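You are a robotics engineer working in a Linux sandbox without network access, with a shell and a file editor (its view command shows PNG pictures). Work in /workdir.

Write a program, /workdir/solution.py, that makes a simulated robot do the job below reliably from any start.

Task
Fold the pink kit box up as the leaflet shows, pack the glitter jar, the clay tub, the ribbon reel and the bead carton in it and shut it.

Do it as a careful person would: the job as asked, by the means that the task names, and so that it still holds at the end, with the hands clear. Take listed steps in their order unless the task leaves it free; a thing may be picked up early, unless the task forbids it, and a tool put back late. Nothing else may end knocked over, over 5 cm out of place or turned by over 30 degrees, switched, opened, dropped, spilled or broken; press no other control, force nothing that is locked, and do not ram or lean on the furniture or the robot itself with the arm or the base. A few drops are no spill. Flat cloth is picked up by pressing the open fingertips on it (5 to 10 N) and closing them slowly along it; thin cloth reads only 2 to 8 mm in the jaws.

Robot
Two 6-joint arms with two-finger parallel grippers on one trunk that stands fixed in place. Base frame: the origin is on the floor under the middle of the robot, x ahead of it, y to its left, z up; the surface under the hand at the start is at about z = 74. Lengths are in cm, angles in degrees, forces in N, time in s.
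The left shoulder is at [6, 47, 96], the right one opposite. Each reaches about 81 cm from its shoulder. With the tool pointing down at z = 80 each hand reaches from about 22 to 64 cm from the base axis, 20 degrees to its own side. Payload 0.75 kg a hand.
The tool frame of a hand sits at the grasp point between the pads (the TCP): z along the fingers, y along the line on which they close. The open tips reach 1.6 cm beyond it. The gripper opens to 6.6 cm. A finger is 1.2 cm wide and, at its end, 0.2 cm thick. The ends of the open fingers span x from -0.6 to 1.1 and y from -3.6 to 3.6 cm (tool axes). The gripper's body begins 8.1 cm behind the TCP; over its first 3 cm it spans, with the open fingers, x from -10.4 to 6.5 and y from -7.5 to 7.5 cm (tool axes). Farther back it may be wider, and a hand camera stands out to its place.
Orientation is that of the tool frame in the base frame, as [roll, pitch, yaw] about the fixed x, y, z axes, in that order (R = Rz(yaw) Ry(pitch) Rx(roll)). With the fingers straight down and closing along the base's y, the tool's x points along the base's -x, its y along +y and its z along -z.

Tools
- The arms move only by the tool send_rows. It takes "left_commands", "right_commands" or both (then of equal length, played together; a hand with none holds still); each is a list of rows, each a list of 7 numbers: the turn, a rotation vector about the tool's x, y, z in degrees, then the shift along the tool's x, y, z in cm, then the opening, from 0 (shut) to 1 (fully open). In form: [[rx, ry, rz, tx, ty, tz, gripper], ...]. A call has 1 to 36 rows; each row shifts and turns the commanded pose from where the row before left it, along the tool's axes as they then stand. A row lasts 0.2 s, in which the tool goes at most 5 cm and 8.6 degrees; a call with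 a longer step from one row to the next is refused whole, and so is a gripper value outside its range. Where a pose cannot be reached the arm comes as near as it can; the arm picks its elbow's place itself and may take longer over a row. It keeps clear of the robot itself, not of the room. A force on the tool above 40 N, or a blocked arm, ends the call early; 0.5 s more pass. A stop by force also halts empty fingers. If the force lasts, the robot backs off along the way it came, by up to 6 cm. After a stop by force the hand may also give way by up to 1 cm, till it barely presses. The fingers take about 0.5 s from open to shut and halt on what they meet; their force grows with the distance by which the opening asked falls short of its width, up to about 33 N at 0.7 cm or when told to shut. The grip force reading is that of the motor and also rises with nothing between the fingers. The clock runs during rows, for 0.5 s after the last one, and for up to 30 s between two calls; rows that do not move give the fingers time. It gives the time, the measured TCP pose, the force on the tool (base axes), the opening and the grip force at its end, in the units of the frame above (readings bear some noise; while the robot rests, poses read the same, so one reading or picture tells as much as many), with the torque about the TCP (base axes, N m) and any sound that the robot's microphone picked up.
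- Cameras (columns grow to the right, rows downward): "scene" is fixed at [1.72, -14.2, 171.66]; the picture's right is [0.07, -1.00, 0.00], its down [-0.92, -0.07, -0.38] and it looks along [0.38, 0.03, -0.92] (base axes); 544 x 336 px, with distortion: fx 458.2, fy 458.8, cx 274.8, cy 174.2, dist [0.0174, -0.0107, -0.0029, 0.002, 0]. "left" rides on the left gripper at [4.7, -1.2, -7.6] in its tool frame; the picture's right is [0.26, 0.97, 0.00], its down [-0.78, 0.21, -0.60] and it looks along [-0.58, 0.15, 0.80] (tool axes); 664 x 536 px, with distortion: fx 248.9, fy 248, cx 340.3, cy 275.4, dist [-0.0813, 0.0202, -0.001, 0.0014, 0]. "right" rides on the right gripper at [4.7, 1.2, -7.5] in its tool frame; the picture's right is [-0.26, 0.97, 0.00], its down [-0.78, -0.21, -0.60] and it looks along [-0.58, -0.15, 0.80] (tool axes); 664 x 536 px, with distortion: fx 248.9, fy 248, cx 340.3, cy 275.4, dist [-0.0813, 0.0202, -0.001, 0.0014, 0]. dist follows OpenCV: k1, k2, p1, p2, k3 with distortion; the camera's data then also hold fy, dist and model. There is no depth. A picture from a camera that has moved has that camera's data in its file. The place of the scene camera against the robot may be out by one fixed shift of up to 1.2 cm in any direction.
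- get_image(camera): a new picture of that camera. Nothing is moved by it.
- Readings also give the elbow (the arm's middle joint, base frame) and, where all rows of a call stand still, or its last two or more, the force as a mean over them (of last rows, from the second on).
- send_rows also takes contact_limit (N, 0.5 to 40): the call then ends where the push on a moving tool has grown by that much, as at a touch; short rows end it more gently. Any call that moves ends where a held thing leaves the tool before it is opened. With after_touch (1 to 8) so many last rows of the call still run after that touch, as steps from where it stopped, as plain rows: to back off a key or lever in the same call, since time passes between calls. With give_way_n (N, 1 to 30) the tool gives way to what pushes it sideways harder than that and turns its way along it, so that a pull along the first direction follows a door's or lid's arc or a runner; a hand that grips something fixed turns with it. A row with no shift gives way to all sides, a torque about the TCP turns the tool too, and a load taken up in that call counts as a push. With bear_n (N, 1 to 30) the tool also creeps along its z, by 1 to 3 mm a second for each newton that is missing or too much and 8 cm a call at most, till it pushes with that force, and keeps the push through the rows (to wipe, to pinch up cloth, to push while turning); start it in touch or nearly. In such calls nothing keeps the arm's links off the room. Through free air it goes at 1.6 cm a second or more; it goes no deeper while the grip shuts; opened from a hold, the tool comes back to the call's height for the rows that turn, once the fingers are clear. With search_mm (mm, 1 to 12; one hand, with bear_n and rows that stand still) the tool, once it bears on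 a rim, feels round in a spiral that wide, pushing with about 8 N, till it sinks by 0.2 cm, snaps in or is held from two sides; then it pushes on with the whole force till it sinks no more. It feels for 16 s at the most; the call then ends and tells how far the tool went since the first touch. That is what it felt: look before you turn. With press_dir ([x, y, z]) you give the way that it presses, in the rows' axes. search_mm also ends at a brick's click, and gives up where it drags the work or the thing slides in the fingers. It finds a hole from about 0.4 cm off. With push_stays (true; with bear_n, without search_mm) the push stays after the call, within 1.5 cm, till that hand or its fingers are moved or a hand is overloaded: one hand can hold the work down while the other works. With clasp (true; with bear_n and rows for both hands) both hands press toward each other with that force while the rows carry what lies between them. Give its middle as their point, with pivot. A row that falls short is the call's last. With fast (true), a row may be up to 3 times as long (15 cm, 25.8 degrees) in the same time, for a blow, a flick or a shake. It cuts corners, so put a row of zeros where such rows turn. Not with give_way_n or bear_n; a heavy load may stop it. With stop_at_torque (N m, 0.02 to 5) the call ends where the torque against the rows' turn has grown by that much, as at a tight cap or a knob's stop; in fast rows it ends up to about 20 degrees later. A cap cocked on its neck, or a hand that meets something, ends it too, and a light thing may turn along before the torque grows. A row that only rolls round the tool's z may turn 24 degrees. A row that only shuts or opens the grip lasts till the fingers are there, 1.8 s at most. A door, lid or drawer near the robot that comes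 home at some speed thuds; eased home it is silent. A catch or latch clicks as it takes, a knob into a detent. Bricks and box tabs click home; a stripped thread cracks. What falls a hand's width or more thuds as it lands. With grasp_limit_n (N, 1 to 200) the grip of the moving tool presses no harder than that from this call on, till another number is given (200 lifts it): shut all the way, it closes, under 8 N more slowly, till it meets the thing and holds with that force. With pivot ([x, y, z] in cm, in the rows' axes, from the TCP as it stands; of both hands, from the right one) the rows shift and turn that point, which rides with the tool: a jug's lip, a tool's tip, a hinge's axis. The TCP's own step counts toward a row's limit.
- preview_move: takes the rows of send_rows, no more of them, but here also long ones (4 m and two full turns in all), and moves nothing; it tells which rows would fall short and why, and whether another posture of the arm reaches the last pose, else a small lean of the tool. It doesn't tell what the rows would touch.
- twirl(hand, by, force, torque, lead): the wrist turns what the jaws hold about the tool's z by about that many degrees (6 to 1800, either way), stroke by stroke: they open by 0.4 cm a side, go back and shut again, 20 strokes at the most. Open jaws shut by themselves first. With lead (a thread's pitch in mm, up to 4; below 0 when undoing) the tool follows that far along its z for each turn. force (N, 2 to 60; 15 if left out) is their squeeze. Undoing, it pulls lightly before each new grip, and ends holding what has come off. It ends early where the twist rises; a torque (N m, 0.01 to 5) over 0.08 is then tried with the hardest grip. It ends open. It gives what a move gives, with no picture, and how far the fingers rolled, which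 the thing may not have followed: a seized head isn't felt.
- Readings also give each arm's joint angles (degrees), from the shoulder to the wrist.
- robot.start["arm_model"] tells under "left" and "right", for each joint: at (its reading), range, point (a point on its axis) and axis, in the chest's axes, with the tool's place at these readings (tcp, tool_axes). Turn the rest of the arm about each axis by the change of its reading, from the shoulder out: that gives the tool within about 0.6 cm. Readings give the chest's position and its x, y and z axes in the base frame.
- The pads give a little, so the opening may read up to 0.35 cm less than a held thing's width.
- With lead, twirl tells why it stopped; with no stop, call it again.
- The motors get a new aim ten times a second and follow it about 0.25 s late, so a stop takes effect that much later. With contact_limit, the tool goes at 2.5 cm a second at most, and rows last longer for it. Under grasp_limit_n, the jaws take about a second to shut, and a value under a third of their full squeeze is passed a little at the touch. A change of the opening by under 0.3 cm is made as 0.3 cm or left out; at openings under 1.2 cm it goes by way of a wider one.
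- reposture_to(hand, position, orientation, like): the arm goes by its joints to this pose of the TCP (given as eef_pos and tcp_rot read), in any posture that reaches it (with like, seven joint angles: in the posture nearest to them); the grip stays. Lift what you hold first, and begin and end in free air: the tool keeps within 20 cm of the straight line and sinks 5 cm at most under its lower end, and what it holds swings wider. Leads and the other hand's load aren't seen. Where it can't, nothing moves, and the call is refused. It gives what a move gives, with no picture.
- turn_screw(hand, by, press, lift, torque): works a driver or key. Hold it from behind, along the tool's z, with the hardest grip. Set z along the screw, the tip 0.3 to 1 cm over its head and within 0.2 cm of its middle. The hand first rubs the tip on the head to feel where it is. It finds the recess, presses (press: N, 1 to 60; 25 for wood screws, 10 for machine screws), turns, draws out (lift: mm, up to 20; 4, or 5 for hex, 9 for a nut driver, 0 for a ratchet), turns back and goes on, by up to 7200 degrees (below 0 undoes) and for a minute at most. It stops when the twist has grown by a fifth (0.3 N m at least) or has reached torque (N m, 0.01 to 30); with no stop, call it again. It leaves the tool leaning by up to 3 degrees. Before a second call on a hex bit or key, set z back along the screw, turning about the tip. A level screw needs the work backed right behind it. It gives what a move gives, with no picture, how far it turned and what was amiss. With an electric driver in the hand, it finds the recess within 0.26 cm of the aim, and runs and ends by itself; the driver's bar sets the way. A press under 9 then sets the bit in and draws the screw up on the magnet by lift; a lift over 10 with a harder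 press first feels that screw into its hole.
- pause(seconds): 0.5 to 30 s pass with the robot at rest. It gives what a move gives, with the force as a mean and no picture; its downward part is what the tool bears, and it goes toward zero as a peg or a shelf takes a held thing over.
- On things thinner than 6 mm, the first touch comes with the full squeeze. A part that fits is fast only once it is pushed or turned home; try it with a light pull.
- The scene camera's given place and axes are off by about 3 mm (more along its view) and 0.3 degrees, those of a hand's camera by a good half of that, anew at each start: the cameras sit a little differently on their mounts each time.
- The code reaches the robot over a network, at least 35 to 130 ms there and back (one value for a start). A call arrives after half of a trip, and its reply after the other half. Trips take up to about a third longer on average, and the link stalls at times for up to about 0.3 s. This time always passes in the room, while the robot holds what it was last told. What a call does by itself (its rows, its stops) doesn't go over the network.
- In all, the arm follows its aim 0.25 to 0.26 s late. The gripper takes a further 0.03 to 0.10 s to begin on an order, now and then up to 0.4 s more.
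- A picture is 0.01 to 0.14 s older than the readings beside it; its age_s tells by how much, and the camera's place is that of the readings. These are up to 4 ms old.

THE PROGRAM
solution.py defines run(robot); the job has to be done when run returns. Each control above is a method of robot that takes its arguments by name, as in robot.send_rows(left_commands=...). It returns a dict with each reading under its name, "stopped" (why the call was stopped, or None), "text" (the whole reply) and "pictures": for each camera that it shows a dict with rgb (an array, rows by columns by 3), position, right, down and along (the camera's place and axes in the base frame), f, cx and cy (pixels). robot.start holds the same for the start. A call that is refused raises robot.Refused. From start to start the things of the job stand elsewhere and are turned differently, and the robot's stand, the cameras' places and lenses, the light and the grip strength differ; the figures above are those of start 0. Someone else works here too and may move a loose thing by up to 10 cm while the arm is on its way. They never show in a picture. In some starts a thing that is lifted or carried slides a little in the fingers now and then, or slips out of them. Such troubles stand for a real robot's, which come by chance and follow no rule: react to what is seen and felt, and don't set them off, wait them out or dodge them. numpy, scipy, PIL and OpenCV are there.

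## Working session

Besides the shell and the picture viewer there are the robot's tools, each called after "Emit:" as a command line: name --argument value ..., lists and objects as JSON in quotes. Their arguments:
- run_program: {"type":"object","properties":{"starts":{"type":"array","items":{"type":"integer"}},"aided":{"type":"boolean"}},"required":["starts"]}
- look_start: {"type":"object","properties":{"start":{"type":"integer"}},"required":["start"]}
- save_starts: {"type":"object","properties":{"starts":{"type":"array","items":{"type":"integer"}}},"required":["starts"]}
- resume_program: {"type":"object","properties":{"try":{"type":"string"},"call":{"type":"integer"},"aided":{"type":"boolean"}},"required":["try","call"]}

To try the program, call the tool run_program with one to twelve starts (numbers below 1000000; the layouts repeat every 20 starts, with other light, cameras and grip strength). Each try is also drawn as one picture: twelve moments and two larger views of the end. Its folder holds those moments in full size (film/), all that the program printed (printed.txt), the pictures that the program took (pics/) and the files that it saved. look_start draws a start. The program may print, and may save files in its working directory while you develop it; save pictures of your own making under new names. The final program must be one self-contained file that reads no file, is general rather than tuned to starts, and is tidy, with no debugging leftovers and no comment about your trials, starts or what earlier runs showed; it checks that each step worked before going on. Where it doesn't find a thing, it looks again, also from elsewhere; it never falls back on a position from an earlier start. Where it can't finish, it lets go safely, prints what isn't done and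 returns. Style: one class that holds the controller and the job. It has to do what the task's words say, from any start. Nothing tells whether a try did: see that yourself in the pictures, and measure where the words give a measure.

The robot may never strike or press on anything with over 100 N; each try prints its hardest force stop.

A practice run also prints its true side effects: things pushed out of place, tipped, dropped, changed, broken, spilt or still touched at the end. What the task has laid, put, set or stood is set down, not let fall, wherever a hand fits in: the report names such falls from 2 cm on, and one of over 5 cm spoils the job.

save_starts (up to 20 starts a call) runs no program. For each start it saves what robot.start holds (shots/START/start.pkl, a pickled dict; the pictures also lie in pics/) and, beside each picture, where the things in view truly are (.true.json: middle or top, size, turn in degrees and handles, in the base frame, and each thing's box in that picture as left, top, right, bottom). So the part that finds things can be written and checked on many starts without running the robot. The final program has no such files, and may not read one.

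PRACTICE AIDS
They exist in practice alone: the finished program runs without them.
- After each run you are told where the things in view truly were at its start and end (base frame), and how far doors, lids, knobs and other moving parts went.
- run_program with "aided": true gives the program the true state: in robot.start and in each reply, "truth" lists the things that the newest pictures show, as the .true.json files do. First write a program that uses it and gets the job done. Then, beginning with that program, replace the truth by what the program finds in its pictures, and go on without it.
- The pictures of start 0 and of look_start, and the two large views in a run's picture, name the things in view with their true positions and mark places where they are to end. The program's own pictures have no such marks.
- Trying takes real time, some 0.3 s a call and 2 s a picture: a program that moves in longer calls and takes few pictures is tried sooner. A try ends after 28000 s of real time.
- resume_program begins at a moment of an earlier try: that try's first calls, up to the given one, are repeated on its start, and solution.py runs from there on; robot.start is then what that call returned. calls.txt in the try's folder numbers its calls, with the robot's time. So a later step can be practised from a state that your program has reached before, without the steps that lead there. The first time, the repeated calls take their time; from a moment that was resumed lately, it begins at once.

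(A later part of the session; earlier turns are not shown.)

```bash
cd /workdir && sed -n 1,400p new/d_steps.py
```

```text
    # ---------------------------------------------------------------- putting the box where the hands can work on it

    def clearance(self, points=None):
        """How far the box, or some points of it, are from all that they must not touch."""
        points = self.card(edges=True) if points is None else points
        apart = np.maximum(points[:, None] - self.obstacles, (-np.inf, -np.inf, 0))
        return min(np.linalg.norm(apart, axis=2).min() - 1.0, ((points - self.leaflet[0]) @ self.leaflet[1]).min() - 2.5,
                   np.maximum(points[:, 0] - STAND[0] - 1, TABLE + 2 - points[:, 2]).min())

    def place_for(self, plan, usual):
        """The place nearest to a usual one at which a plan has slack; None if the box is best left where it is."""
        here, best, hopeless = self.where(), (-0.9, None), []
        grid = np.array(list(product(np.arange(np.ceil(self.nearest), 48, 1.5), np.arange(-29, 0, 1.5), range(-42, 43, 6))))
        weights, tried = vec(1, 1, 0.2), 0
        for place in [None, *grid[np.argsort(np.linalg.norm((grid - usual) * weights, axis=1))]]:
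            if place is not None and any(np.linalg.norm((place - other) * weights) < reach for other, reach in hopeless):
                continue
            self.put(here if place is None else place)
            self.slack, tried = min(AMPLE, self.clearance() + 1), tried + 0.02
            if place is not None and self.slack < 1:
                continue
            try:
                plan()
            except Unfinished:
                self.slack = min(self.slack, -1)
            merit, tried = self.slack + (0.45 if place is None else -tried / 200), tried + 1
            best = max(best, (merit, place), key=lambda entry: entry[0])
            hopeless.append((here if place is None else place, np.clip(2.5 - 2 * self.slack, 1.6, 3.5)))
            if merit > 0.9 or tried > 60:
                break
        self.put(here)
        return best[1]

    def arrange(self, plan, usual):
        """Move the box till a plan fits, and give that plan."""
        for _ in range(3):
            place = self.place_for(plan, usual)
            if place is None or np.linalg.norm((place - self.where()) * (1, 1, 0.2)) < 0.8:
                break
            self.slide_box(place)
            self.survey()
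        return plan()

    def along_route(self, place, pose):
        """The poses that go with the box on its way to a place, round the board if that is in the way."""
        here = self.where()

        def route(detour, measure):
            results = []
            for s in np.linspace(0, 1, 7):
                self.put(here + s * (place - here) - (0, detour * np.sin(np.pi * s), 0))
                results.append(measure())
            self.put(here)
            return results

        return route(max((0, 2, 4), key=lambda detour: min(0, *route(detour, self.clearance)[1:-1]) - 0.01 * detour), pose)

    def front_hold(self, along, lean, flip):
        """The left hand's pose round the double front wall."""
        _, y, z = self.axes.T
        rot = turn(-y * lean) @ tool_axes(-z, y * flip)
        return self.spot("base", along, 7.32, 1.7) - rot[:, 2] * TIP, rot, 0.0

    def side_hold(self, along, lean, flip, sign=1):
        """The right hand's pose round a raised side."""
        panel = "side+" if sign > 0 else "side-"
        x, _, z = self.frame(panel)[0].T
        rot = tool_axes(turn(z * lean * sign) @ x * -sign, z * flip)
        return self.spot(panel, 10.76 * sign, along) - rot[:, 2] * TIP, rot, 0.0

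    def take_hold(self, hand, stop, press=0):
        """Come down over a wall and clamp it."""
        pos, rot, _ = stop
        self.approach(hand, [(pos + 5 * UP, rot, 3.2), (pos, rot, 3.2)])
        self.clamp(hand, 25, *((0.6, 1.3) if hand == "left" else (0.08, 0.6)))
        if press:
            self.move(hand, push=-press * UP)

    def leave_hold(self, hand):
        if self.push[hand].any():
            self.move(hand, self.pose(hand)[0] + 0.1 * UP)
        self.move(hand, opening=max(3.0, self.grip[hand]))
        self.shift(hand, 5 * UP)

    def slide_box(self, place):
        """Slide the box by one of its walls or, while it has none, with two finger ends pressed on its base."""
        def fingers(flip, y):
            return self.spot("base", 0, y, HALF + TIP), tool_axes(-UP, self.axes[:, 0] * flip), 6.0, -12 * UP

        if self.hemmed():
            hand, pose, options = "left", self.front_hold, HOLDS
        elif self.angle["side+"] > 55:
            signs = (1, -1) if self.angle["side-"] > 55 else (1,)
            hand, pose, options = "right", self.side_hold, product((0, -3), (0, -15, -30), (1, -1), signs)
        else:
            hand, pose, options = "right", fingers, product((1, -1), (-3, -1))
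        path = self.best_path(hand, lambda o: self.along_route(place, lambda: pose(*o)), options)
        self.park(HANDS[hand == "left"])
        if pose is fingers:
            pos, rot, opening, _ = path[0]
            self.approach(hand, [(pos + 4 * UP, rot, opening), (pos + 0.6 * UP, rot, opening), path[0]])
        else:
            self.take_hold(hand, path[0])
        self.play({hand: path[1:]}, step=1, swing=3)
        inside = {name: self.in_box(name) for name in GOODS if self.packed(name)}
        self.put(place)
        self.goods.update({name: (self.spot("base", *spot, HALF), self.goods[name][1]) for name, spot in inside.items()})
        self.leave_hold(hand)

    def plan_pin(self, hand, tips, force, others, leans=(20, 30, 40), things=None):
        """Stops that end with a hand's shut fingers pressing on one of some points, out of the other hand's way."""
        def make(option):
            lean, tip, swivel, roll = option
            away = turn(UP * swivel * (1 if hand == "left" else -1)) @ unit((self.model[hand]["point"][1] - tips[tip]) * (1, 1, 0))
            rot = tool_axes(-UP * cs(lean)[0] - away * cs(lean)[1], away) @ turn(UP * roll)
            pos = tips[tip] - rot[:, 2] * TIP + UP * (0.6 * abs(rot[2, 0]) + 0.2 * abs(rot[2, 1]))
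            return [(pos + 5 * UP, rot, 0.0), (pos + 0.6 * UP, rot, 0.0), (pos, rot, 0.0, -force * UP)]

        return self.best_path(hand, make, product(leans, range(len(tips)), (0, -30, -60), range(0, 360, 45)), others, things)

    def unpin(self, hand):
        self.shift(hand, -6 * self.aim[hand][1][:, 2] + 3 * UP)

    def repeat(self, task, done, act, loose, tries, guesses=()):
        """Do a step and look at what came of it, till it is done."""
        trouble = "it did not take"
        for attempt in range(tries):
            if done():
                return
            try:
                act(attempt)
            except Unfinished as reason:
                trouble = reason
                for hand in HANDS:
                    self.let_go(hand)
            self.survey(loose, guesses)
        if not done():
            raise Unfinished(f"could not {task}: {trouble}")

    # ---------------------------------------------------------------- the sides

    def astride(self, panel, along, flip):
        """Poses across a crease, by the end of the inner finger: outward and up from the crease, leaning inward."""
        point, out, up = self.crease(panel, along)

        def at(x, z, lean, width, opening=None, press=0):
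            rot = turn(np.cross(out, up) * lean) @ tool_axes(-up, out * flip)
            pos = point + out * x + up * z + rot @ vec(0, flip * width / 2, -TIP)
            return pos, rot, width if opening is None else opening, -up * press

        return at

    def prise(self, panel, attempt):
        """Get a first side off the table: one finger sinks into the slit beside its back ear, so the hand can roll it up."""
        hand, along, tilt = "right", (-8.8, -9.6)[attempt // 3 % 2], (0, 0.8, -0.8, 0, 1.6, -1.6)[attempt % 6]

        def plan():
            return self.choose(hand, lambda f: [self.astride(panel, along, f)(*s) for s in ((-0.65, 3, -7, 5.9), (0.3, 0, 44, 4))], (1, -1))

        flip = self.arrange(plan, (35, -14, 0))
        at, (point, out, _) = self.astride(panel, along, flip), self.crease(panel, along)

        def outer(x, z, lean, width, opening=None, press=0, inward=0):
            pos, rot, opening, push = at(*vec(x, z) - width * cs(lean + tilt), lean + tilt, width, opening, press)
            return pos, rot, opening, push - out * inward

        def edge():
            pos, rot = self.pose(hand)
            return (pos + rot @ vec(0, flip * self.width(hand) / 2, TIP) - point) @ out

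        self.approach(hand, [outer(4.95, 3, -3, 5.6)[:3], outer(4.95, 0.4, -3, 5.6)[:3]])
        self.move(hand, *outer(4.95, -HALF, -2.6, 5.6, press=8))
        self.move(hand, *outer(edge(), -HALF, -3, 4.9, 4.3, press=8), grasp_limit_n=5)
        self.move(hand, *outer(edge(), -HALF, -7, self.width(hand), press=5, inward=1.5))
        self.move(hand, *outer(edge(), -HALF, -7, 4.08, press=5, inward=1.5), grasp_limit_n=22)
        self.move(hand, *outer(edge(), -HALF, 0.7, 4.08, press=12, inward=2), swing=3)
        self.move(hand, *outer(edge(), -HALF, 0.7, 3.9, 3.1, press=12))
        if self.width(hand) < 3.6:
            raise Unfinished("the finger did not find the slit")
        slit = edge() - 4.0

        def rolled(angle, opening=3.1, press=10, lift=0):
            return at(slit + 0.3 * cs(angle)[1], lift - HALF + 0.3 * cs(angle)[1], angle, 4.0, opening, press)

        self.play({hand: [rolled(angle) for angle in (11, 22, 33, 44)]}, swing=3)
        self.wait(5)
        self.move(hand, *rolled(20, press=2))
        self.play({hand: [rolled(20, 5.0, 0, 0.2), rolled(20, 5.0, 0, 1), rolled(8, 5.0, 0, 4)]})
        self.angle[panel] = 18.0

    def stroke(self, panel, top):
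        """Bend a raised side farther: one finger holds the base down while the other draws the side's edge over."""
        hand, length, first = "right", CREASES[panel][3], self.angle[panel]

        def edge(angle):
            return length * cs(angle) + HALF * cs(angle - 90)

        inner, hook = vec(-min(6.05 - edge(first)[0], 4.7), HALF), edge(first)[1] + HALF
        bends, lean, unhooked = [], -3.0, None
        for angle in np.linspace(first, top, int((top - first) / 6) + 1):
            reach = edge(angle) - inner
            if unhooked is None and angle - lean > 58:
                unhooked = angle, lean
            if unhooked is None:
                lean = np.degrees(np.arctan2(reach[1], reach[0]) - np.arcsin(min(1, hook / np.linalg.norm(reach))))
            else:
                lean = np.interp(angle, [unhooked[0], max(unhooked[0] + 1, 115)], [unhooked[1], 32])
            if lean > 38 or angle > 112 and inner[0] > -3 or angle > 140 and inner[0] > -4:
                break
            if angle - 90 < lean - 4.5:
                width = reach @ cs(lean) - 0.08 * reach @ cs(lean + 90)
            else:
                width = (HALF - inner @ cs(angle - 90)) / (cs(lean) @ cs(angle - 90))
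            bends.append((*inner, lean, width, width - np.interp(angle, [20, 60], [0.5, 0.15]), 16))
            last = angle
        above = inner[0], 5.5, -3, SPAN

        def plan():
            return self.choose(hand, lambda f: [self.astride(panel, 0, f)(*s) for s in [above, (*inner, -3, SPAN)] + bends[::3] + bends[-1:]], (1, -1))

        flip = self.arrange(plan, (35, -14, 0) if panel == "side+" else (39, -14, -10))
        at = self.astride(panel, 0, flip)
        self.approach(hand, [at(*above)[:3], at(inner[0], 0.7, -3, SPAN)[:3], at(*inner, -3, SPAN, press=16)])
        path = [at(*bend) for bend in bends]
        self.move(hand, *path[0], step=0.1, grasp_limit_n=12)
        self.play({hand: path[1:]})
        self.wait(6)
        back = [(pos, rot, opening + 0.3, 0.6 * push) for pos, rot, opening, push in path[::-1][:int(0.6 * len(path)):2]]
        self.play({hand: back + [at(*inner, 10, 6.5, press=3), at(inner[0], 1, 8, 6.5), at(inner[0], 5.5, 3, 6.5)]})
        self.angle[panel] = 0.63 * (last - 14)

    def hoist(self, panel, tips, top, usual):
        """Start a flat panel's crease: the left hand pins the panel, and the right turns the box up by its far side."""
        def raised(points, angle):
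            pivot, out, up = self.crease(panel)
            spin = turn(np.cross(up, out) * angle)
            return (points - pivot + HALF * UP) @ spin.T + pivot - HALF * UP, spin

        def make(option):
            pos, rot, _ = self.side_hold(-4, *option)
            return [(point, spin @ rot, 0.0) for point, spin in (raised(pos, angle) for angle in np.linspace(0, top, 7))]

        def plan():
            path = self.best_path("right", make, product((-15, -30), (1, -1)))
            rest = [other for other in PANELS if not self.hangs_on(other, panel)]
            self.slack = min(self.slack, *(self.clearance(raised(self.card(rest, edges=True), angle)[0]) + 1 for angle in (15, top)))
            card, _ = raised(self.card(rest), top)
            things = np.vstack([self.obstacles, card[card[:, 2] > TABLE + 2.5]])
            return path, self.plan_pin("left", [self.spot(panel, *tip, HALF) for tip in tips], 13, path[::3], things=things)

        path, pin = self.arrange(plan, usual)
        self.park("right")
        self.approach("left", pin)
        self.take_hold("right", path[0])
        self.play({"right": path[1:]}, swing=5)
        self.wait(5)
        self.play({"right": path[-2:2:-1]}, swing=5)
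        self.unpin("left")
        self.play({"right": path[2::-1]}, swing=5)
        self.leave_hold("right")
        self.angle[panel] = 23.0

    def raise_side(self, panel):
        """Bend a side till it stays upright: leaning out, it would lift its ears into the way of the front wall."""
        top = 148.0

        def act(attempt):
            nonlocal top
            if self.angle[panel] > 9:
                self.stroke(panel, top)
                top = min(top + 4 * (self.angle[panel] > 82), 160)
            elif panel == "side-":
                self.hoist(panel, [(-9.9, 4.5)], 45, (39.5, -14, -10))
            else:
                self.prise(panel, attempt)

        self.repeat("raise a side", lambda: self.angle[panel] > 84, act, {panel: (0, 96), "wing" + panel[-1]: (0, 24)}, 20)

    # ---------------------------------------------------------------- the ears and the front wall

    def fold_ear(self, panel):
        """Take an ear by its faces and roll it in, far enough that it springs back to square."""
        side, sign = "side" + panel[-1], 1 if panel[-1] == "+" else -1
        y = 11.65 if "front" in panel else -11.25

        def at(flip, angle, opening, lift=0, lead=0):
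            rot, _ = self.frame(panel, {panel: max(angle, lead), side: 88})
            grip = tool_axes(-sign * rot[:, 0], rot[:, 2] * flip)
            return self.spot(panel, sign * (11.4 + lift), y, 0, {panel: angle, side: min(self.angle[side], 88)}) - grip[:, 2] * TIP, grip, opening

        def make(option):
            (flip, lead), first = option, self.angle[panel]
            opening = 2.6 + lead / 25
            return [at(flip, first, opening, 4, lead), at(flip, first, opening, 0, lead), at(flip, max(first, lead), opening)] + [
                at(flip, angle, 0.0) for angle in np.linspace(max(first, lead), 148, 10)[1:]]

        def plan():
            option = self.choose("right", make, list(product((1,) if panel == "front ear-" else (1, -1), (0, 15, 30))))
            tips = [self.spot("inner", x * sign, 16, HALF) for x in (-6, 0, 6)]
            return option, self.plan_pin("left", tips, 10, make(option)[1::2], (10, 20, 30))

        def act(_):
            option, pin = self.arrange(plan, (35, -14, -15) if panel == "front ear-" else (36, -15, -6))
            path, flip = make(option), option[0]
            self.park("right")
            self.approach("left", pin)
            self.approach("right", path[:3])
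            self.clamp("right", 15, 0.08, 0.6)
            self.play({"right": path[3:]}, swing=8)
            self.wait(7)
            self.play({"right": [at(flip, a, 0.0) for a in (134, 120, 105, 90)]}, swing=8)
            self.move("right", opening=2.0)
            self.move("right", *at(flip, 90, 2.0, 4))
            self.unpin("left")
            self.angle[panel] = 88.0

        self.repeat("fold an ear in", lambda: self.angle[panel] > 68, act, {panel: (0, 102)}, 4)

    def hemmed(self):
        """Whether the front wall stands, which it only does with the inner wall down behind the ears."""
        return self.angle["front"] > 80

    def roll_path(self, tilt, flip):
        """The left hand's way as its inner finger sweeps the front wall up, and the inner wall over the ears and down."""
        x, y, z = self.axes.T
        first, bent = self.angle["front"], self.angle["top"] + self.angle["inner"]

        def at(tip, lean, width, push=(0, 0)):
            rot = turn(-x * lean) @ turn(-y * tilt) @ tool_axes(-z, y * flip)
            pos = self.origin + y * tip[0] + z * (tip[1] + 0.6 * cs(tilt)[1]) + rot @ vec(0, flip * width / 2, -TIP)
            return pos, rot, width, y * push[0] + z * push[1]

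        def behind(wall, out=0.2, up=0.0, force=2):
            edge = (self.spot("inner", 0, 17.25, -HALF, {"front": wall}) - self.origin) @ self.axes
            return at((edge[1] + out, max(0.8, edge[2] - 2) + up), 25, 1.5, force * cs(wall + 90))

        def on(wall, bend, lean, width=None, push=(0, 0), up=0.0):
            corner, depth = vec(7.65, 0) + 4.51 * cs(wall), np.interp(bend, [90, 150], [2.9, 3.6])
            tip = corner + 0.69 * cs(90 + min(bend, np.interp(bend, [90, 170], [65, 90]))) + depth * cs(bend + 90) + HALF * cs(bend)
            width = width or (corner[0] + HALF - tip[0]) / cs(lean)[0] + np.interp(bend, [105, 150], [0.4, 0])
            return at(tip + (0.2 * (bend < 90), up), lean, width, push)

        def squeezed(width, lean, opening, press=0):
            pos, rot, _, push = at((7.8 - width, 0.9 + width * cs(lean)[1]), lean, width, (0, -press))
            return pos, rot, opening, push

        if bent < 45:
            sweep = [behind(first, 1.5, 6, 0), behind(first, 1.5, 0, 0)] + [behind(wall) for wall in np.linspace(first, 90, 7)]
            over = [on(92, bend, 25 - bend / 3, 1.5 + bend / 30, -5 * cs(bend)) for bend in range(15, 76, 15)] + [on(86, 68, 0, 4)]
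        else:
            sweep = [at(vec(7.65 - 3.2, up) + 4.51 * cs(first), 25, 5.0) for up in (8, 4.5)]
            over = [on(first + 5, min(bent, 100), 25, 5.0, up=0.5), on(86, min(bent, 100) - 10, 10, up=0.2)]
        over += [on(np.interp(bend, [135, 150], [85, 88]), bend, 0, None, (np.interp(bend, [120, 150], [4, 0]), -5 * cs(bend)[1]))
                 for bend in range(90, 151, 15)]
        return sweep, over, [squeezed(2.4, 0, 2.4, 4), squeezed(1.5, 8, 0.9), squeezed(0.9, 0, 0.0)]

    def start_roll(self, parts, usual):
        """Pin the base with the right hand and sweep the front wall upright, with room for so many parts of the roll."""
        def plan():
            option = self.choose("left", lambda o: sum(self.roll_path(*o)[:parts], []), list(product((0, 10, 20, 30), (1, -1))))
            path, tips = self.roll_path(*option), [self.spot("base", 0, y, HALF) for y in (-2, -4, -6)]
            return path, self.plan_pin("right", tips, 10, sum(path[:parts], [])[:-15:-2], things=self.standing())

        path, pin = self.arrange(plan, usual)
        self.park("left")
        self.approach("right", pin)
        self.approach("left", [stop[:3] for stop in path[0][:2]])
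        self.angle["front"], self.clicks = 50.0, 0
        self.play({"left": path[0][1:]}, step=1, swing=4)
        return path

    def sweep_front(self):
        """Crease the front wall so far that it stays above the goods, and the box can come nearer to the left hand."""
        sweep = self.start_roll(1, (33, -15, 0))[0]
        self.wait(4)
        self.play({"left": [stop[:3] for stop in sweep[-2:2:-1]]})
        self.shift("left", 6 * UP + self.axes[:, 1])
        self.unpin("right")

    def roll_front(self):
        """Roll the front wall over the ears, squeeze it and press its tabs home.

        The hand rocks as it squeezes, which lifts the tabs over the base on the way to their slots.
        """
        _, over, squeeze = self.start_roll(3, (33, -9, 0))
        self.work_through("left", over, step=1, swing=4)
        for lower in (0, 0.3, 0.6, 0.9):
            self.work_through("left", [(pos - lower * UP, *rest) for pos, *rest in squeeze], step=0.2, swing=2, grasp_limit_n=25)
            if self.width("left") < 1.2:
                break
        self.press_tabs(squeeze[-1][0] + 0.8 * UP)
        self.unpin("right")

    def press_tabs(self, grip):
        """Hold the double wall lightly and push down, so that the inner wall slides till its tabs click."""
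        for force in (16, 20, 24):
            self.work_through("left", [(None, None, 1.3), (grip, None, 1.3)], step=0.3)
            self.clamp("left", 12, 0.6, 1.3)
            self.move("left", vec(*grip[:2], self.pose("left")[0][2] - 0.4), push=-force * UP, step=0.1)
```

```bash
cd /workdir && sed -n 400,720p new/d_steps.py; cat new/e_run.py
```

```text
            self.move("left", vec(*grip[:2], self.pose("left")[0][2] - 0.4), push=-force * UP, step=0.1)
            self.wait(2)
            self.move("left", self.pose("left")[0] + 0.1 * UP)
            if self.clicks:
                break
        self.leave_hold("left")

    def standing(self):
        """Points on the board, the goods and those parts of the box that stand up."""
        card = np.vstack([self.card(), self.card(edges=True)])
        return np.vstack([self.obstacles, card[card[:, 2] > TABLE + 2.5]])

    def raise_front(self):
        def crease(_):
            if self.angle["front"] > 14:
                self.sweep_front()
            else:
                self.hoist("front", [(0, 9.3), (-4, 9.3)], 50, (33, -15, 0))

        def lock(_):
            if not self.hemmed():
                return self.roll_front()
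            self.angle.update(LOCKED)
            hold = self.arrange(lambda: self.best_path("left", lambda o: [self.front_hold(*o)], HOLDS)[0], (33, -10, 0))
            self.park("right")
            self.take_hold("left", hold)
            self.press_tabs(hold[0])

        self.repeat("raise the front wall", lambda: self.angle["front"] > 38, crease, {"front": (0, 66)}, 7)
        self.repeat("lock the front wall", lambda: self.hemmed() and self.clicks, lock, {"front": (0, 96), "top": (0, 96), "inner": (0, 102)}, 6,
                    [LOCKED, dict(front=52, top=54, inner=35), dict(front=52, top=45, inner=0)])
        self.angle.update(LOCKED)

    # ---------------------------------------------------------------- the lid, its wings and its flap

    def lid_grip(self, panel, x, y, flip, opening, angles, slant=0, out=0):
        """The right hand's pose on the faces of a part of the lid, from the lid's far end."""
        rot, _ = self.frame(panel, angles)
        grip = tool_axes(turn(rot[:, 2] * slant) @ rot[:, 1], rot[:, 2] * flip)
        return self.spot(panel, x, y, 0, angles) - grip[:, 2] * (TIP + out), grip, opening

    def bend_lid(self, make, options, usual, seconds, back):
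        """While the left hand holds the box, clamp a part of the lid, bend it, keep it bent, ease it back and leave it."""
        def plan():
            hold = self.best_path("left", lambda o: [self.front_hold(*o)], HOLDS)
            return hold[0], self.choose("right", make, options, hold)

        hold, option = self.arrange(plan, usual)
        path = make(option)
        self.take_hold("left", hold, 12)
        self.approach("right", path[:2])
        self.clamp("right", 30, 0.08, 0.6)
        self.play({"right": path[3:]})
        self.wait(seconds)
        self.play({"right": back(option)})
        self.leave_hold("left")

    def raise_back(self):
        """Tip the box forward till its lid is off the table, take the lid by its flap and bend the back wall upright."""
        sag = 0

        def tipped(angle, pose):
            place, edge = self.where(), self.spot("base", 0, 7.8, -HALF)
            self.axes = self.axes @ turn([-angle, 0, 0])
            self.origin = edge + self.axes @ vec(0, -7.8, HALF)
            result = pose()
            self.put(place)
            return result

        def flap(flip, wall, opening, out=0):
            return self.lid_grip("flap", 0, -27.3, flip, opening, dict(back=wall, lid=min(12, 0.4 * wall) * (opening == 0)), out=out)

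        def make(flip):
            first = self.angle["back"] - sag
            return [tipped(18, lambda: flap(flip, first, 5.0, out)) for out in (4.7, 0)] + [
                tipped(18 - 3 * k, lambda: flap(flip, first + (30 - first) * k / 6, 0.0)) for k in range(1, 7)] + [
                flap(flip, wall, 0.0) for wall in range(40, 91, 10)]

        def plan():
            holds = self.best_path("left", lambda o: [tipped(angle, lambda: self.front_hold(*o)) for angle in range(0, 19, 3)], HOLDS)
            self.slack = min(self.slack, self.clearance(self.card(angles=dict(back=20), edges=True)) + 1)
            return holds, self.choose("right", make, (1, -1), holds[:1])

        def act(attempt):
            nonlocal sag
            sag = (2, 7, 2, 12)[attempt % 4]
            holds, flip = self.arrange(plan, (35, -8, 0))
            path = make(flip)
            self.park("right")
            self.take_hold("left", holds[0])
            self.travel("right", path[0][0] + 2 * UP, *path[0][1:])
            self.play({"left": holds[1:]}, step=1, swing=3)
            self.play({"right": path[:2]}, free=True)
            self.clamp("right", 30, 0.08, 0.6)
            for hold, stop in zip(holds[-2::-1], path[2:8]):
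                self.play({"left": [hold], "right": [stop]}, step=3, swing=8)
            self.move("left", push=-12 * UP)
            self.play({"right": path[8:]}, swing=6)
            self.wait(10)
            self.play({"right": path[-2:8:-1]})
            self.play({"right": [flap(flip, 46, 4.0), flap(flip, 46, 4.0, 5)]})
            self.leave_hold("left")
            self.angle["back"] = 42.0

        self.repeat("raise the back wall", lambda: self.angle["back"] > 30, act, {"back": (0, 60), "lid": (0, 24)}, 6)

    def fold_wing(self, panel):
        sign = 1 if panel[-1] == "+" else -1

        def at(option, angle, opening, out=0):
            return self.lid_grip(panel, sign * 10.8, -23.2, option[1], opening, {panel: angle}, sign * option[0], out)

        def make(option):
            first = self.angle[panel]
            return [at(option, first, 5.0, 4), at(option, first, 5.0)] + [at(option, angle, 0.0) for angle in np.linspace(first, 157, 9)]

        def act(_):
            self.bend_lid(make, list(product((33,), (1, -1))), (35, -6, -26 * sign), 6,
                          lambda o: [at(o, angle, 0.0) for angle in (130, 110, 90)] + [at(o, 90, 1.6), at(o, 90, 1.6, 5)])
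            self.angle[panel] = 87.0

        self.repeat("fold a wing in", lambda: self.angle[panel] > 80, act, {panel: (0, 102), "back": (18, 60), "flap": (-18, 9)}, 5)

    def fold_flap(self):
        """The flap is left well short of square, so that it presses on the front wall and keeps the lid shut."""
        def at(flip, angle, wall, opening, out=0):
            return self.lid_grip("flap", 0, -27.8, flip, opening, dict(flap=angle, back=wall), out=out)

        def make(flip):
            first, wall = self.angle["flap"], self.angle["back"]
            return [at(flip, first, wall, 5.0, 4.7), at(flip, first, wall, 5.0)] + [
                at(flip, first + s * (105 - first), wall + min(1, 1.3 * s) * (22 - wall), 0.0) for s in np.linspace(0, 1, 9)]

        def back(flip):
            wall = self.angle["back"]
            return [at(flip, 89, 30, 0.0), at(flip, 74, 38, 0.0), at(flip, 60, wall, 0.0), at(flip, 60, wall, 2.5), at(flip, 60, wall, 2.5, 4.7)]

        def act(_):
            self.bend_lid(make, (1, -1), (35, -6, 0), 5, back)
            self.angle["flap"] = 58.0

        self.repeat("fold the flap", lambda: self.angle["flap"] > 46, act, {"flap": (-18, 90), "back": (18, 60)}, 4)

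    # ---------------------------------------------------------------- packing

    def in_box(self, name):
        """Where one of the goods stands, in the box's axes."""
        return ((self.goods[name][0] - self.origin) @ self.axes)[:2]

    def packed(self, name):
        """Whether one of the goods is in the box, out of the way of the wings and the flap."""
        (x, y), radius = self.in_box(name), GOODS[name][0] / 2
        return abs(x) + radius < 7.9 and -8 < y - radius and y + radius < 5.6

    def slot_for(self, name):
        """The free spot in the box that is nearest to the one meant for this thing."""
        radius = GOODS[name][0] / 2
        spots = np.array(list(product(np.arange(-3.4, 3.5, 0.2), np.arange(radius - 6.4, 5.0 - radius, 0.2))))
        merit = -np.linalg.norm(spots - SLOTS[name], axis=1)
        for other in GOODS:
            if other != name and abs(self.in_box(other)).max() < 8:
                apart = np.linalg.norm((spots - self.in_box(other)) * (0.8, 1), axis=1) - radius - GOODS[other][0] / 2
                merit += 20 * np.minimum(apart - 0.6, 0)
        return self.spot("base", *spots[merit.argmax()], HALF)

    def plan_carry(self, name):
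        """Stops of the left hand: over a thing, round it, over it again, over its slot and down in it."""
        (foot, yaw), slot, (length, width, *_) = self.goods[name], self.slot_for(name), GOODS[name]
        x, _, z = self.axes.T
        swivels = (0, 30, -30, 60, -60, 90) if length == width else sorted((yaw - self.where()[2] + k) % 360 - 180 for k in (90, 270, 0, 180))

        def make(option):
            lean, swivel, flip = option
            down = turn(-x * lean) @ tool_axes(-z, x * flip)
            up = turn(UP * swivel) @ down
            pick, place = (point + UP * (0.5 + 1.1 * cs(lean)[1] + TIP * cs(lean)[0]) for point in (foot, slot))
            high = TABLE + 5.6 - foot[2]
            return [(pick + 5 * UP, up, SPAN), (pick, up, SPAN), (pick + high * UP, up, width),
                    (place + (high + foot[2] - slot[2]) * UP, down, width), (place, down, width + 1)]

        card, others = self.card(edges=True), [other for other in GOODS if other != name and not self.packed(other)]
        things = np.vstack([self.things_around(others), card[card[:, 2] > TABLE + 5.5]])
        things = things[things[:, 2] > BOARD + 0.1]
        return self.best_path("left", make, product((0, 10, 20, 30, 40), [s for s in swivels if abs(s) < 136], (1, -1)), things=things)

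    def carry(self, name):
        """Take one of the goods, where a last look shows it, and set it down in the box."""
        length, width, _, _, _, force = GOODS[name]
        self.park("right")
        for _ in range(3):
            path = self.plan_carry(name)
            self.travel("left", *path[0])
            before, found = self.goods[name], self.spot_good(self.snap("left"), name)
            if found is None:
                raise Unfinished(f"the {name} is gone")
            self.goods[name] = found
            if np.linalg.norm(found[0] - before[0]) < 0.5:
                break
        path = self.plan_carry(name)
        self.move("left", *path[0], free=True)
        self.move("left", *path[1], step=0.5, contact_limit=12)
        self.clamp("left", force, width - 0.6, length + 0.5)
        try:
            self.move("left", path[2][0], step=1)
            self.move("left", *path[3][:2], step=2.5)
            self.move("left", path[4][0] + 0.8 * UP, step=0.5, contact_limit=12)
        except Slipped:
            raise
        except Unfinished:
            pass
        self.set_down(path[4][0][2])

    def set_down(self, height):
        """Lower what the left hand holds till it stands, and leave it there."""
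        with suppress(Unfinished):
            self.move("left", vec(*self.aim["left"][0][:2], height - 0.15), step=0.3, contact_limit=10)
        self.move("left", self.pose("left")[0] + 0.15 * UP, opening=min(SPAN, self.width("left") + 1.0))
        self.shift("left", -6 * self.aim["left"][1][:, 2])

    def pack(self):
        trouble = "they do not stay in it"
        for attempt in range(12):
            self.find_goods()
            waiting = [name for name in GOODS if not self.packed(name)]
            if not waiting:
                return
            try:
                self.arrange(lambda: self.plan_carry(waiting[0]), (32, -5, 6))
                self.carry(waiting[0])
            except Unfinished as reason:
                trouble = reason
                self.let_go("left")
            self.survey()
        raise Unfinished(f"could not pack the goods: {trouble}")

    # ---------------------------------------------------------------- shutting

    def shut(self):
        return self.angle["back"] > 78 and self.angle["back"] + self.angle["lid"] > 173

    def push_path(self, flip):
        """The right hand's way as it pushes the lid over from behind; at the end its lower finger backs the box."""
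        x, y, z = self.axes.T
        wall, lid = self.angle["back"], min(self.angle["lid"], 50)

        def at(wall, lid, off=0.0, force=0, backing=False):
            total = wall + lid
            tip = self.spot("lid", 2, -12.14 - np.interp(total, [110, 147], [10, 5.1]), -0.25 - off, dict(back=wall, lid=lid))
            across = turn(-x * np.interp(total, [45, 90, 110, 147], [12, 20, 32, 65])) @ z
            width = np.interp(total, [110, 147], [0, 6.5])
            if backing:
                across = tip - self.spot("base", 2, -7.9, 3.3)
                across, width = unit(across), min(SPAN, np.linalg.norm(across))
            rot = tool_axes(np.cross(across, x), across * flip)
            return tip - across * width / 2 - rot[:, 2] * TIP, rot, width, -force * UP

        pos, rot, width, _ = at(wall, lid, 2)
        return [(pos - 5 * y, rot, width), (pos, rot, width)] + [at(angle, lid) for angle in np.linspace(wall, 90, 5)] + [
            at(90, angle, force=3) for angle in np.linspace(lid, 57, 5)[1:]] + [at(90, 57, force=3, backing=True)]

    def tuck_path(self, tilt, along, flip):
        """The left hand's way as it pinches the lid's front corner to bend the flap, lowers it into the box and presses the lid home."""
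        x, y, z = self.axes.T
        first = self.angle["flap"]

        def at(middle, way, width, force=0):
            rot = tool_axes(way * cs(tilt)[0] + x * cs(tilt)[1], np.cross(x, way) * flip)
            return middle - way * 0.6 * cs(tilt)[1] - rot[:, 2] * TIP, rot, width, -force * UP

        def corner(lid, flap, past=0.0, reach=2.2, back=0.0, extra=0.0):
            angles = dict(back=90, lid=lid)
            _, inward, down = self.frame("lid", angles)[0].T
            (cosine, sine), point = cs(flap / 2), self.spot("lid", along, -26.4, 0, angles)
            way = down * cosine + inward * sine
            middle = point + way * (reach * sine - back) + inward * past
            return at(middle, turn(-x * 2.5 * back) @ way, 2 * (reach * cosine + HALF * sine) + extra)

        def press(height, lean, width, force=0):
            return at(self.spot("base", along, 4.0, height) + turn(-x * lean) @ y * width / 2, turn(-x * lean) @ -z, width, force)

        return [corner(57, first, 0, 2.4, 4.5, 1), corner(59, first, 0, 2.4, 0, 0.3)] + [corner(*stop) for stop in (
            (61, first + 10, 0.6), (63, max(85, first + 12), 1.0), (65, 100, 1.2), (67, 110, 1.2), (72, 110, 1.2), (76, 110, 1.2),
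            (80, 108, 1.0))] + [press(6.7, 15, 5), press(4.6, 0, 5.5, 8)]

    def shut_lid(self):
        """The right hand pushes the lid over while the left steadies the box; then the left tucks the flap in."""
        def steady(flip):
            x, y, z = self.axes.T
            rot = turn(-x * 40) @ tool_axes(-z, x * flip)
            pos = self.spot("base", 0, 7.6, 4.65) - turn(-x * 40) @ y * 0.6 - rot[:, 2] * TIP
            return [(pos + 4 * z, rot, 0.0), (pos + 0.5 * z, rot, 0.0), (pos, rot, 0.0, -14 * z)]

        def plan():
            push = self.best_path("right", self.push_path, (1, -1))
            pin = self.best_path("left", steady, (1, -1), push[-1:])
            return push, pin, self.best_path("left", lambda o: self.tuck_path(*o), product((0, 12, 24), (-2, -4), (1, -1)), push[-1:])

        def act(_):
            push, pin, tuck = self.arrange(plan, (34, -7, 6))
            y = self.axes[:, 1]
            self.park("right")
            self.approach("left", pin)
            self.approach("right", push[:2])
            self.play({"right": push[2:7]})
            self.play({"right": push[7:]}, step=1)
            self.angle.update(back=90.0, lid=57.0)
            self.shift("left", 0.8 * UP + y)
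            self.shift("left", 3 * UP + 4 * y)
            self.travel("left", *tuck[0][:3])
            self.move("left", grasp_limit_n=25)
            self.work_through("left", tuck[1:], step=0.7)
            self.wait(8)
            self.shift("left", 6 * UP + 3 * y)
            self.shift("right", 2 * UP - y)
            self.shift("right", 6 * UP)
            self.angle.update(back=88.0, lid=93.0, flap=85.0)

        self.repeat("shut the lid", self.shut, act, {"back": (30, 96), "lid": (0, 102), "flap": (45, 99)}, 5,
                    [dict(back=54, lid=45, flap=68), dict(back=45, lid=10, flap=60)])

    # ---------------------------------------------------------------- the whole job

    def steps(self):
        """The steps in the leaflet's order: what each is called, and how it is done."""
        return [("find the box and the goods", self.calibrate),
                *((f"raise the {panel}", partial(self.raise_side, panel)) for panel in ("side+", "side-")),
                *((f"fold the {panel}", partial(self.fold_ear, panel)) for panel in ("back ear-", "back ear+", "front ear+", "front ear-")),
                ("roll and lock the front wall", self.raise_front), ("raise the back wall and the lid", self.raise_back),
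                *((f"fold the {panel}", partial(self.fold_wing, panel)) for panel in ("wing+", "wing-")),
                ("fold the flap", self.fold_flap), ("pack the goods", self.pack), ("shut the lid", self.shut_lid)]

    def work(self):
        steps = self.steps()
        try:
            while steps:
                steps[0][1]()
                del steps[0]
            print("The box is folded, packed and shut.")
        except (Unfinished, self.robot.Refused) as reason:
            print(f"Stopped: {reason}. Not done: " + "; ".join(name for name, _ in steps))
            for hand in HANDS:
                with suppress(self.robot.Refused):
                    self.let_go(hand)
        for hand in HANDS:
            with suppress(Unfinished, self.robot.Refused):
                self.park(hand)


def run(robot):
    Job(robot).work()
```

```bash
cd /workdir && cat new/z_dev.py; cat e.py; cat mk lg seg; ls runs | tail -20
```

```text
import pickle, os, copy, glob, time, traceback
np.set_printoptions(precision=2,suppress=True,linewidth=200)
LOG=open('log.txt','w',buffering=1)
def say(*a): print(*a,file=LOG)
NAMES={'left side':'side+','right side':'side-','left front ear':'front ear+','right front ear':'front ear-','left back ear':'back ear+','right back ear':'back ear-','front wall':'front','wall top':'top','inner wall':'inner','back wall':'back','lid':'lid','left lid wing':'wing+','right lid wing':'wing-','lid flap':'flap'}
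SHORT={'side+':'S+','side-':'S-','front ear+':'F+','front ear-':'F-','back ear+':'B+','back ear-':'B-','front':'FW','top':'WT','inner':'IW','back':'BW','lid':'LID','wing+':'W+','wing-':'W-','flap':'FL'}
STIFF=[]; TRIES={}
class Proxy:
    def __init__(s,robot): s.r=robot; s.start=robot.start; s.Refused=robot.Refused; s.n=0; s.T={}; s.fresh=set(); s.job=None; s.shown={}; s.see(robot.start)
    def see(s,r):
        if 'truth' not in r: return
        s.fresh=set()
        for t in r['truth']:
            n=t['name'].replace('pink kit box ',''); n=NAMES.get(n,n); s.T[n]=t; s.fresh.add(n)
    def box(s):
        b=s.T.get('pink kit box'); return vec(*b['centre'][:2],(b['yaw']+360)%360-180) if b else np.zeros(3)
    def changes(s):
        now={SHORT[n]:round(t['now']) for n,t in s.T.items() if 'now' in t}; now['box']=tuple(np.round(s.box(),1).tolist()); now['tilt']=s.T.get('pink kit box',{}).get('tilt',0)
        for n in GOODS:
            if n in s.T: now[n.split()[1]]=tuple(s.T[n]['centre'])+(s.T[n]['tilt'],)
        out=[f'{k}={v}'.replace(' ','') for k,v in now.items() if v!=s.shown.get(k,0 if k in SHORT.values() or k=='tilt' else None)]; s.shown=now; return ' '.join(out)
    def send_rows(s,**k):
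        r=s.r.send_rows(**k); s.n+=1; s.see(r); s.last=[h for h in HANDS if h+'_commands' in k]; return r
    def pause(s,**k):
        r=s.r.pause(**k); s.n+=1; s.see(r); say(f'#{s.n} pause',s.changes()); return r
    def get_image(s,**k):
        r=s.r.get_image(**k); s.n+=1; s.see(r); return r
class Dev(Job):
    def __init__(s,robot):
        s.states={}; s.looks=[]; super().__init__(robot)
    fine=()
    def play(s,paths,**k):
        f=sys._getframe(1)
        while f.f_code.co_name in('move','shift','play','work_through','learn'): f=f.f_back
        m=max(len(p) for p in paths.values())
        if f.f_code.co_name in s.fine and m>1:
            for i in range(m): s.play({h:p[i:i+1] for h,p in paths.items() if i<len(p)},**k)
            return
        n=s.robot.n
        try: super().play(paths,**k)
        except Unfinished as e: say('!!',e); raise
        finally:
          L=s.reading; f=sys._getframe(1)
          while f.f_code.co_name in('move','shift','play','work_through','learn'): f=f.f_back
          extra=[l for l in L['text'].split('\n') if 'heard' in l]
          for h in [h for h in HANDS if h in paths or s.push[h].any() and f.f_code.co_name in s.fine] if s.robot.n>n else []:
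            p,R=s.pose(h); a=s.aim[h]
            if not L['stopped']: J=s.forward(h,s.motor[h],True)[2]; STIFF.append((h,s.inverse(h,*s.command[h],s.motor[h])[0]-s.motor[h],np.degrees(J[:3]).T@L[h+'_contact_force']/100+J[3:].T@L[h+'_ft_torque'],s.push[h],s.motor[h],s.robot.n))
            say(f'#{s.robot.n} {f.f_code.co_name}',h[0],np.round(p,1),'e',p-a[0],np.round(turn_of(R@a[1].T),1),'F',np.round(L[h+'_contact_force']).astype(int),'w',L[h+'_width'],L[h+'_finger_force'],*extra,'|',s.robot.changes())
    def snap(s,c):
        r=s.robot.get_image(camera=c); p=r['pictures'][c]; s.pics.append((s.robot.n,c,{k:v for k,v in p.items() if k!='rgb'},{k:v for k,v in s.reading.items() if k not in('pictures','truth')})); return s.view_of(c,p)
    pics=[]
    def state(s): return copy.deepcopy({k:v for k,v in s.__dict__.items() if k not in('robot','reading','states','looks','fine')})
    def look(s,loose=None,guesses=(),hands=HANDS):
        st=s.state(); s.pics=[]; t=time.process_time(); ok=super().look(loose,guesses,hands); P=s.robot; s.looks.append((P.n,st,(loose,guesses,hands),s.pics,copy.deepcopy(P.T),set(P.fresh))); s.pics=[]
        tr=lambda n:(f"/{P.T[n]['now']:.0f}"+'?'*(n not in P.fresh)) if n in P.T else ''
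        say(f'#{P.n} LOOK','' if ok else 'BAD','%d %.2f'%s.match,np.round(s.where(),1),'err',np.round(s.where()-P.box(),1),*[f'{SHORT[n]}={a:.0f}{tr(n)}' for n,a in s.angle.items() if n in(loose or {}) or n in P.T and abs(a-P.T[n]['now'])>4],'t=%.0f'%s.reading['clock'],'cpu %.0f'%(time.process_time()-t))
        return ok
    def survey(s,*a,**k):
        super().survey(*a,**k); s.keep()
    def keep(s): s.states[s.robot.n]=s.state(),{k:v for k,v in s.robot.__dict__.items() if k in('n','T','shown')},mark(s.reading)
    def place_for(s,plan,usual):
        t=time.process_time(); p=super().place_for(plan,usual)
        t=time.process_time()-t
        if p is not None or t>5 or s.slack<.5:
            here=s.where(); s.put(here if p is None else p); s.why=[]
            try: plan()
            except Unfinished: pass
            say('PLACE',plan.__qualname__.split('.')[1],p,'clear %.1f'%s.clearance(),*s.why,'%.0fs'%t); s.put(here); s.why=None
        return p
    why=None
    def choose(s,h,make,options,others=(),things=None):
        if s.why is None: return super().choose(h,make,options,others,things)
        try: o=super().choose(h,make,options,others,things)
        except Unfinished: s.why.append(h[0]+':none'); raise
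        st=make(o); H=[hull(*x[:3]) for x in st]; P=np.vstack(H)
        T=dict(ease=s.ease(h,st,s.posture(h,*st[0][:2]))/3,stand=np.maximum(P[:,0]-STAND[0],P[:,2]-STAND[1]).min()-1.2,leaf=((P-s.leaflet[0])@s.leaflet[1]).min(),goods=min(gap(s.obstacles if things is None else things,*x[:3]) for x in st)-.3,all=s.room(st,others,things)+.01)
        k=min(T,key=T.get); s.why.append(f'{h[0]}:{o} {k} {T[k]:.1f}'.replace(', ',',')); return o
    def repeat(s,task,done,act,loose,tries,guesses=()):
        return super().repeat(task,done,act,loose,min(tries,TRIES.get(task,99)),guesses)
    def let_go(s,h):
        if h=='left': say('TROUBLE',repr(sys.exc_info()[1]))
        super().let_go(h)
    def adjust(s,v):
        m=super().adjust(v); say('CAL',len(v),np.round(m,1)); return m
    def calibrate(s):
        super().calibrate(); P=s.robot
        say('CAL',s.offset,'leaflet',s.leaflet[0],'board',s.board.mean(0),P.T.get('kit goods board',{}).get('centre'),*[np.round(f[:2]-P.T[n]['centre'][:2],1) for n,(f,y) in s.goods.items() if n in P.T])
import sys
def mark(r): return np.r_[r['clock']/10,r['left_eef_pos'],r['right_eef_pos']]
def exp(c):
    for n,f in c.steps()[1:]: f()
    for h in HANDS: c.park(h)
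def run(robot):
    P=Proxy(robot)
    FROM=robot.start['clock']>1
    if FROM:
        m=mark(robot.start); A=[(np.abs(x[2]-m).sum(),f,n,x) for f in sorted(glob.glob('/workdir/runs/*/states.pkl'))[-40:] for n,x in pickle.load(open(f,'rb')).items() if len(x)>2]
        d,f,n,(st,ps,_)=min(A,key=lambda a:a[0]); say('FROM',f.split('/')[-2],n,round(d,2))
        c=Dev.__new__(Dev); c.__dict__.update(st); P.__dict__.update(ps); c.clicks=0; c.robot=P; c.states={}; c.looks=[]; c.reading=robot.start
        if 'left_width' in robot.start: c.take(robot.start)
    else: c=Dev(P)
    try:
        if not FROM: c.calibrate()
        exp(c); say('DONE')
    except Unfinished as e: say('UNFINISHED',e)
    except Exception: say('CRASH',traceback.format_exc())
    finally: pickle.dump(c.states,open('states.pkl','wb')); pickle.dump(c.looks,open('looks.pkl','wb')); pickle.dump(STIFF,open('stiff.pkl','wb'))
Dev.fine=('roll_front','start_roll')
TRIES['lock the front wall']=2
def exp(c): c.raise_front()
#!/bin/bash
cd /workdir; cat new/[a-e]_*.py new/z_dev.py > solution.py; [ -n "$1" ] && cat $1 >> solution.py; python3 -m py_compile solution.py
#!/bin/bash
# lg RUN [pattern]: short summary
cd /workdir/runs; for r in $1; do for d in $r*; do echo "== $d"; if [ -n "$2" ]; then grep -E "$2" $d/log.txt | cut -c1-${W:-170}; else python3 /workdir/brief.py $d/log.txt; fi; done; done
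#!/bin/bash
# seg RUN from to: log lines
awk -F'[# ]' -v a=$2 -v b=$3 '/^#/{n=$2} n>=a && n<=b' /workdir/runs/$1/log.txt | grep -v -E ' (travel|approach|clamp|leave_hold) . .*\| $' | sed -E 's/ +/ /g; s/\[ /[/g; s/ (reel|tub|carton|jar)=[^ ]*/'"${G:+&}"'/g' | cut -c1-${W:-175}
038_start4
039_start4
040_start4
041_start4
042_start4
043_start4
044_start0
044_start12
044_start4
045_start4
045_start7
046_start3
046_start4
047_start4
048_start4
049_start0
049_start1
049_start2
049_start5
050_start4
```

```bash
cd /workdir && cat new/[a-e]_*.py > solution.py && python3 -m py_compile solution.py && python3 -m pyflakes solution.py 2>/dev/null; N=6 timeout 560 python3 dry.py 6 | tail -5; cat new/[a-e]_*.py > solution.py; wc solution.py; grep -c Dev solution.py
```

```text
 1670 10966 89032 solution.py
0Traceback (most recent call last):
  File "/workdir/dry.py", line 25, in <module>
    D=G['Dev']; b=T['pink kit box']
      ~^^^^^^^
KeyError: 'Dev'
```

Emit:
run_program --starts '[26]'

```text
start 26: the program ran to its end; ended at 1271 s after 615 calls; force stops 0; side effects: none; picture: runs/051_start26/film.png
truly, at the start (base frame, cm): pink kit box middle [33.5, -14.7, 74.1], turned -167.0 degrees; glitter jar middle [38.7, 19.4, 76.5], turned -83.0 degrees; pink kit box inside top [33.5, -14.9, 74.3], turned -167.0 degrees; clay tub middle [39.8, 11.4, 76.4], turned -83.0 degrees; ribbon reel middle [28.8, 18.1, 75.9], turned -83.0 degrees; bead carton middle [29.9, 10.1, 76.0], turned -83.0 degrees; kit goods board middle [34.3, 14.8, 74.4], turned -83.0 degrees; pink kit box front wall middle [31.2, -5.1, 74.1], turned to -0.0 degrees (shut 90.0, open 0.0); pink kit box wall top middle [30.7, -2.6, 74.1], turned to -0.0 degrees (shut 90.0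, open 0.0); pink kit box inner wall middle [30.1, -0.1, 74.1], turned to 0.0 degrees (shut 90.0, open 0.0); pink kit box left side middle [44.1, -12.3, 74.1], turned to 0.0 degrees (shut 90.0, open 0.0); pink kit box right side middle [22.9, -17.2, 74.1], turned to 0.0 degrees (shut 90.0, open 0.0); pink kit box left front ear middle [41.8, -2.4, 74.1], turned to -0.0 degrees (shut 90.0, open 0.0); pink kit box right front ear middle [20.6, -7.3, 74.1], turned to -0.0 degrees (shut 90.0, open 0.0); pink kit box back wall middle [35.8, -24.4, 74.1], turned to -0.0 degrees (shut 90.0, open 0.0); pink kit box left back ear middle [46.4, -21.9, 74.1], turned to 0.0 degrees (shut 90.0, open 0.0)
truly, at the end (base frame, cm): pink kit box inside top [32.3, -5.1, 74.3], turned -173.0 degrees; kit goods board middle [34.3, 14.8, 74.4], turned -83.0 degrees; pink kit box wall top middle [31.4, 2.4, 78.7], turned to 82.0 degrees (shut 90.0, open 0.0); pink kit box front wall middle [31.4, 2.7, 76.4], turned to 89.4 degrees (shut 90.0, open 0.0); pink kit box inner wall middle [31.5, 2.0, 76.5], turned to 97.0 degrees (shut 90.0, open 0.0); pink kit box lid middle [32.4, -5.6, 78.3], turned to 95.1 degrees (shut 90.0, open 0.0); pink kit box back wall middle [33.2, -12.6, 76.4], turned to 87.3 degrees (shut 90.0, open 0.0); pink kit box left side middle [40.9, -3.9, 76.4], turned to 89.7 degrees (shut 90.0, open 0.0); pink kit box right side middle [23.7, -5.9, 76.4], turned to 89.7 degrees (shut 90.0, open 0.0); pink kit box right lid wing middle [24.2, -6.3, 76.6], turned to 88.4 degrees (shut 90.0, open 0.0)
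truly, parts that move: pink kit box front wall turns from 90 (shut) to 0 (open) degrees: -0 at the start, -6.5 to 92 on the way, 89.4 at the end; pink kit box wall top turns from 90 (shut) to 0 (open) degrees: -0 at the start, -0.1 to 96.9 on the way, 82 at the end; pink kit box inner wall turns from 90 (shut) to 0 (open) degrees: 0 at the start, 0 to 104.7 on the way, 97 at the end; pink kit box left side turns from 90 (shut) to 0 (open) degrees: 0 at the start, 0 to 144.6 on the way, 89.7 at the end; pink kit box right side turns from 90 (shut) to 0 (open) degrees: 0 at the start, 0 to 144.1 on the way, 89.7 at the end; pink kit box left front ear turns from 90 (shut) to 0 (open) degrees: -0 at the start, -23.8 to 147 on the way, 89.6 at the end; pink kit box right front ear turns from 90 (shut) to 0 (open) degrees: -0 at the start, -22.3 to 150.3 on the way, 89.6 at the end; pink kit box back wall turns from 90 (shut) to 0 (open) degrees: -0 at the start, -1.2 to 90.6 on the way, 87.3 at the end
The box is folded, packed and shut.
```

View /workdir/runs/051_start26/film.png

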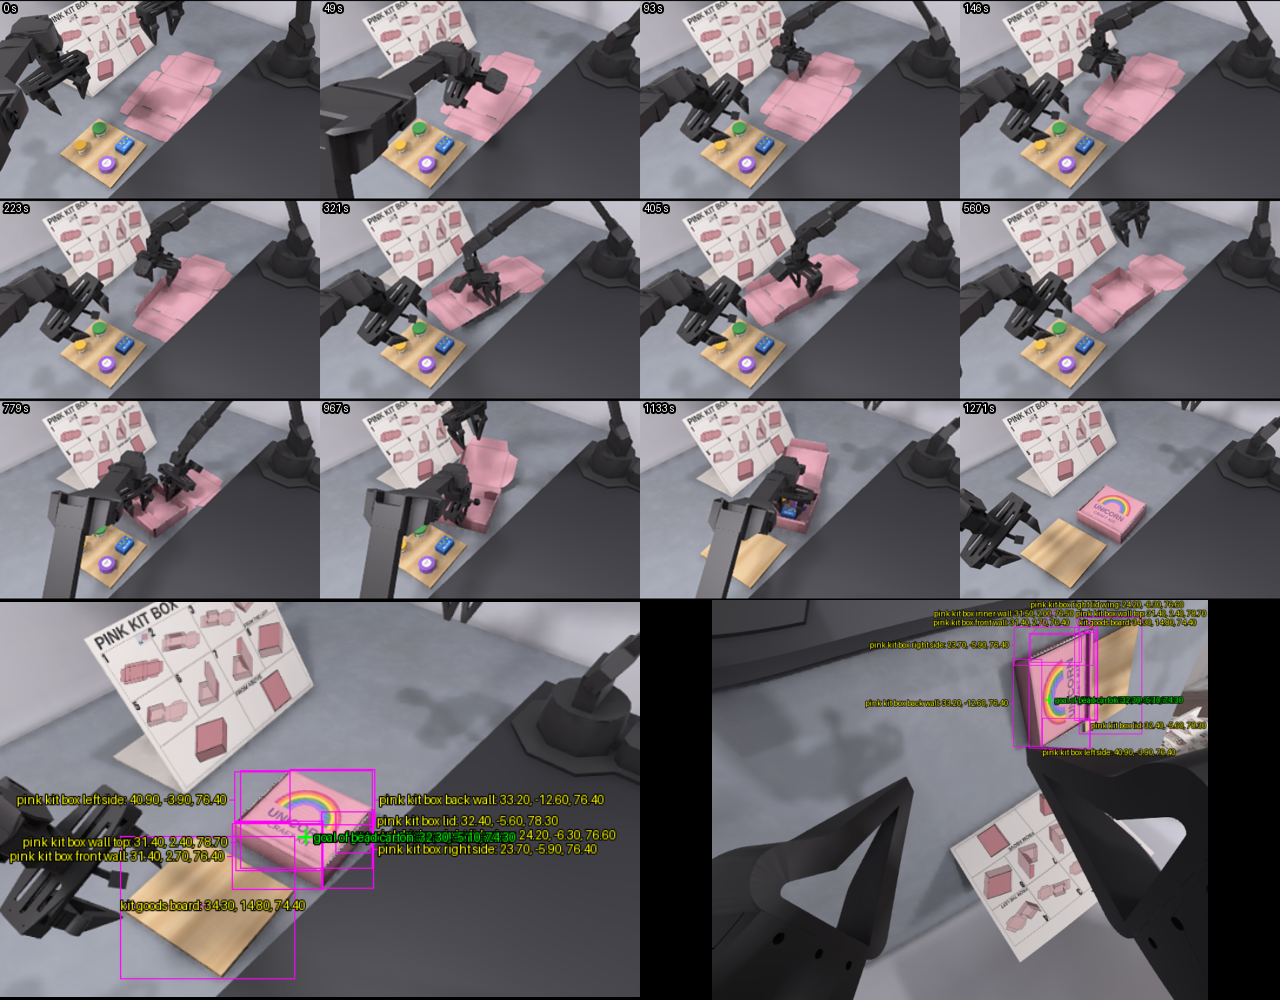

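```bash
cd /workdir && cat runs/051_start26/printed.txt && ls runs/051_start26 && cp solution.py fallback_051.py
```

```text
The box is folded, packed and shut.
calls.txt
film
film.png
pics
printed.txt
solution.py
```

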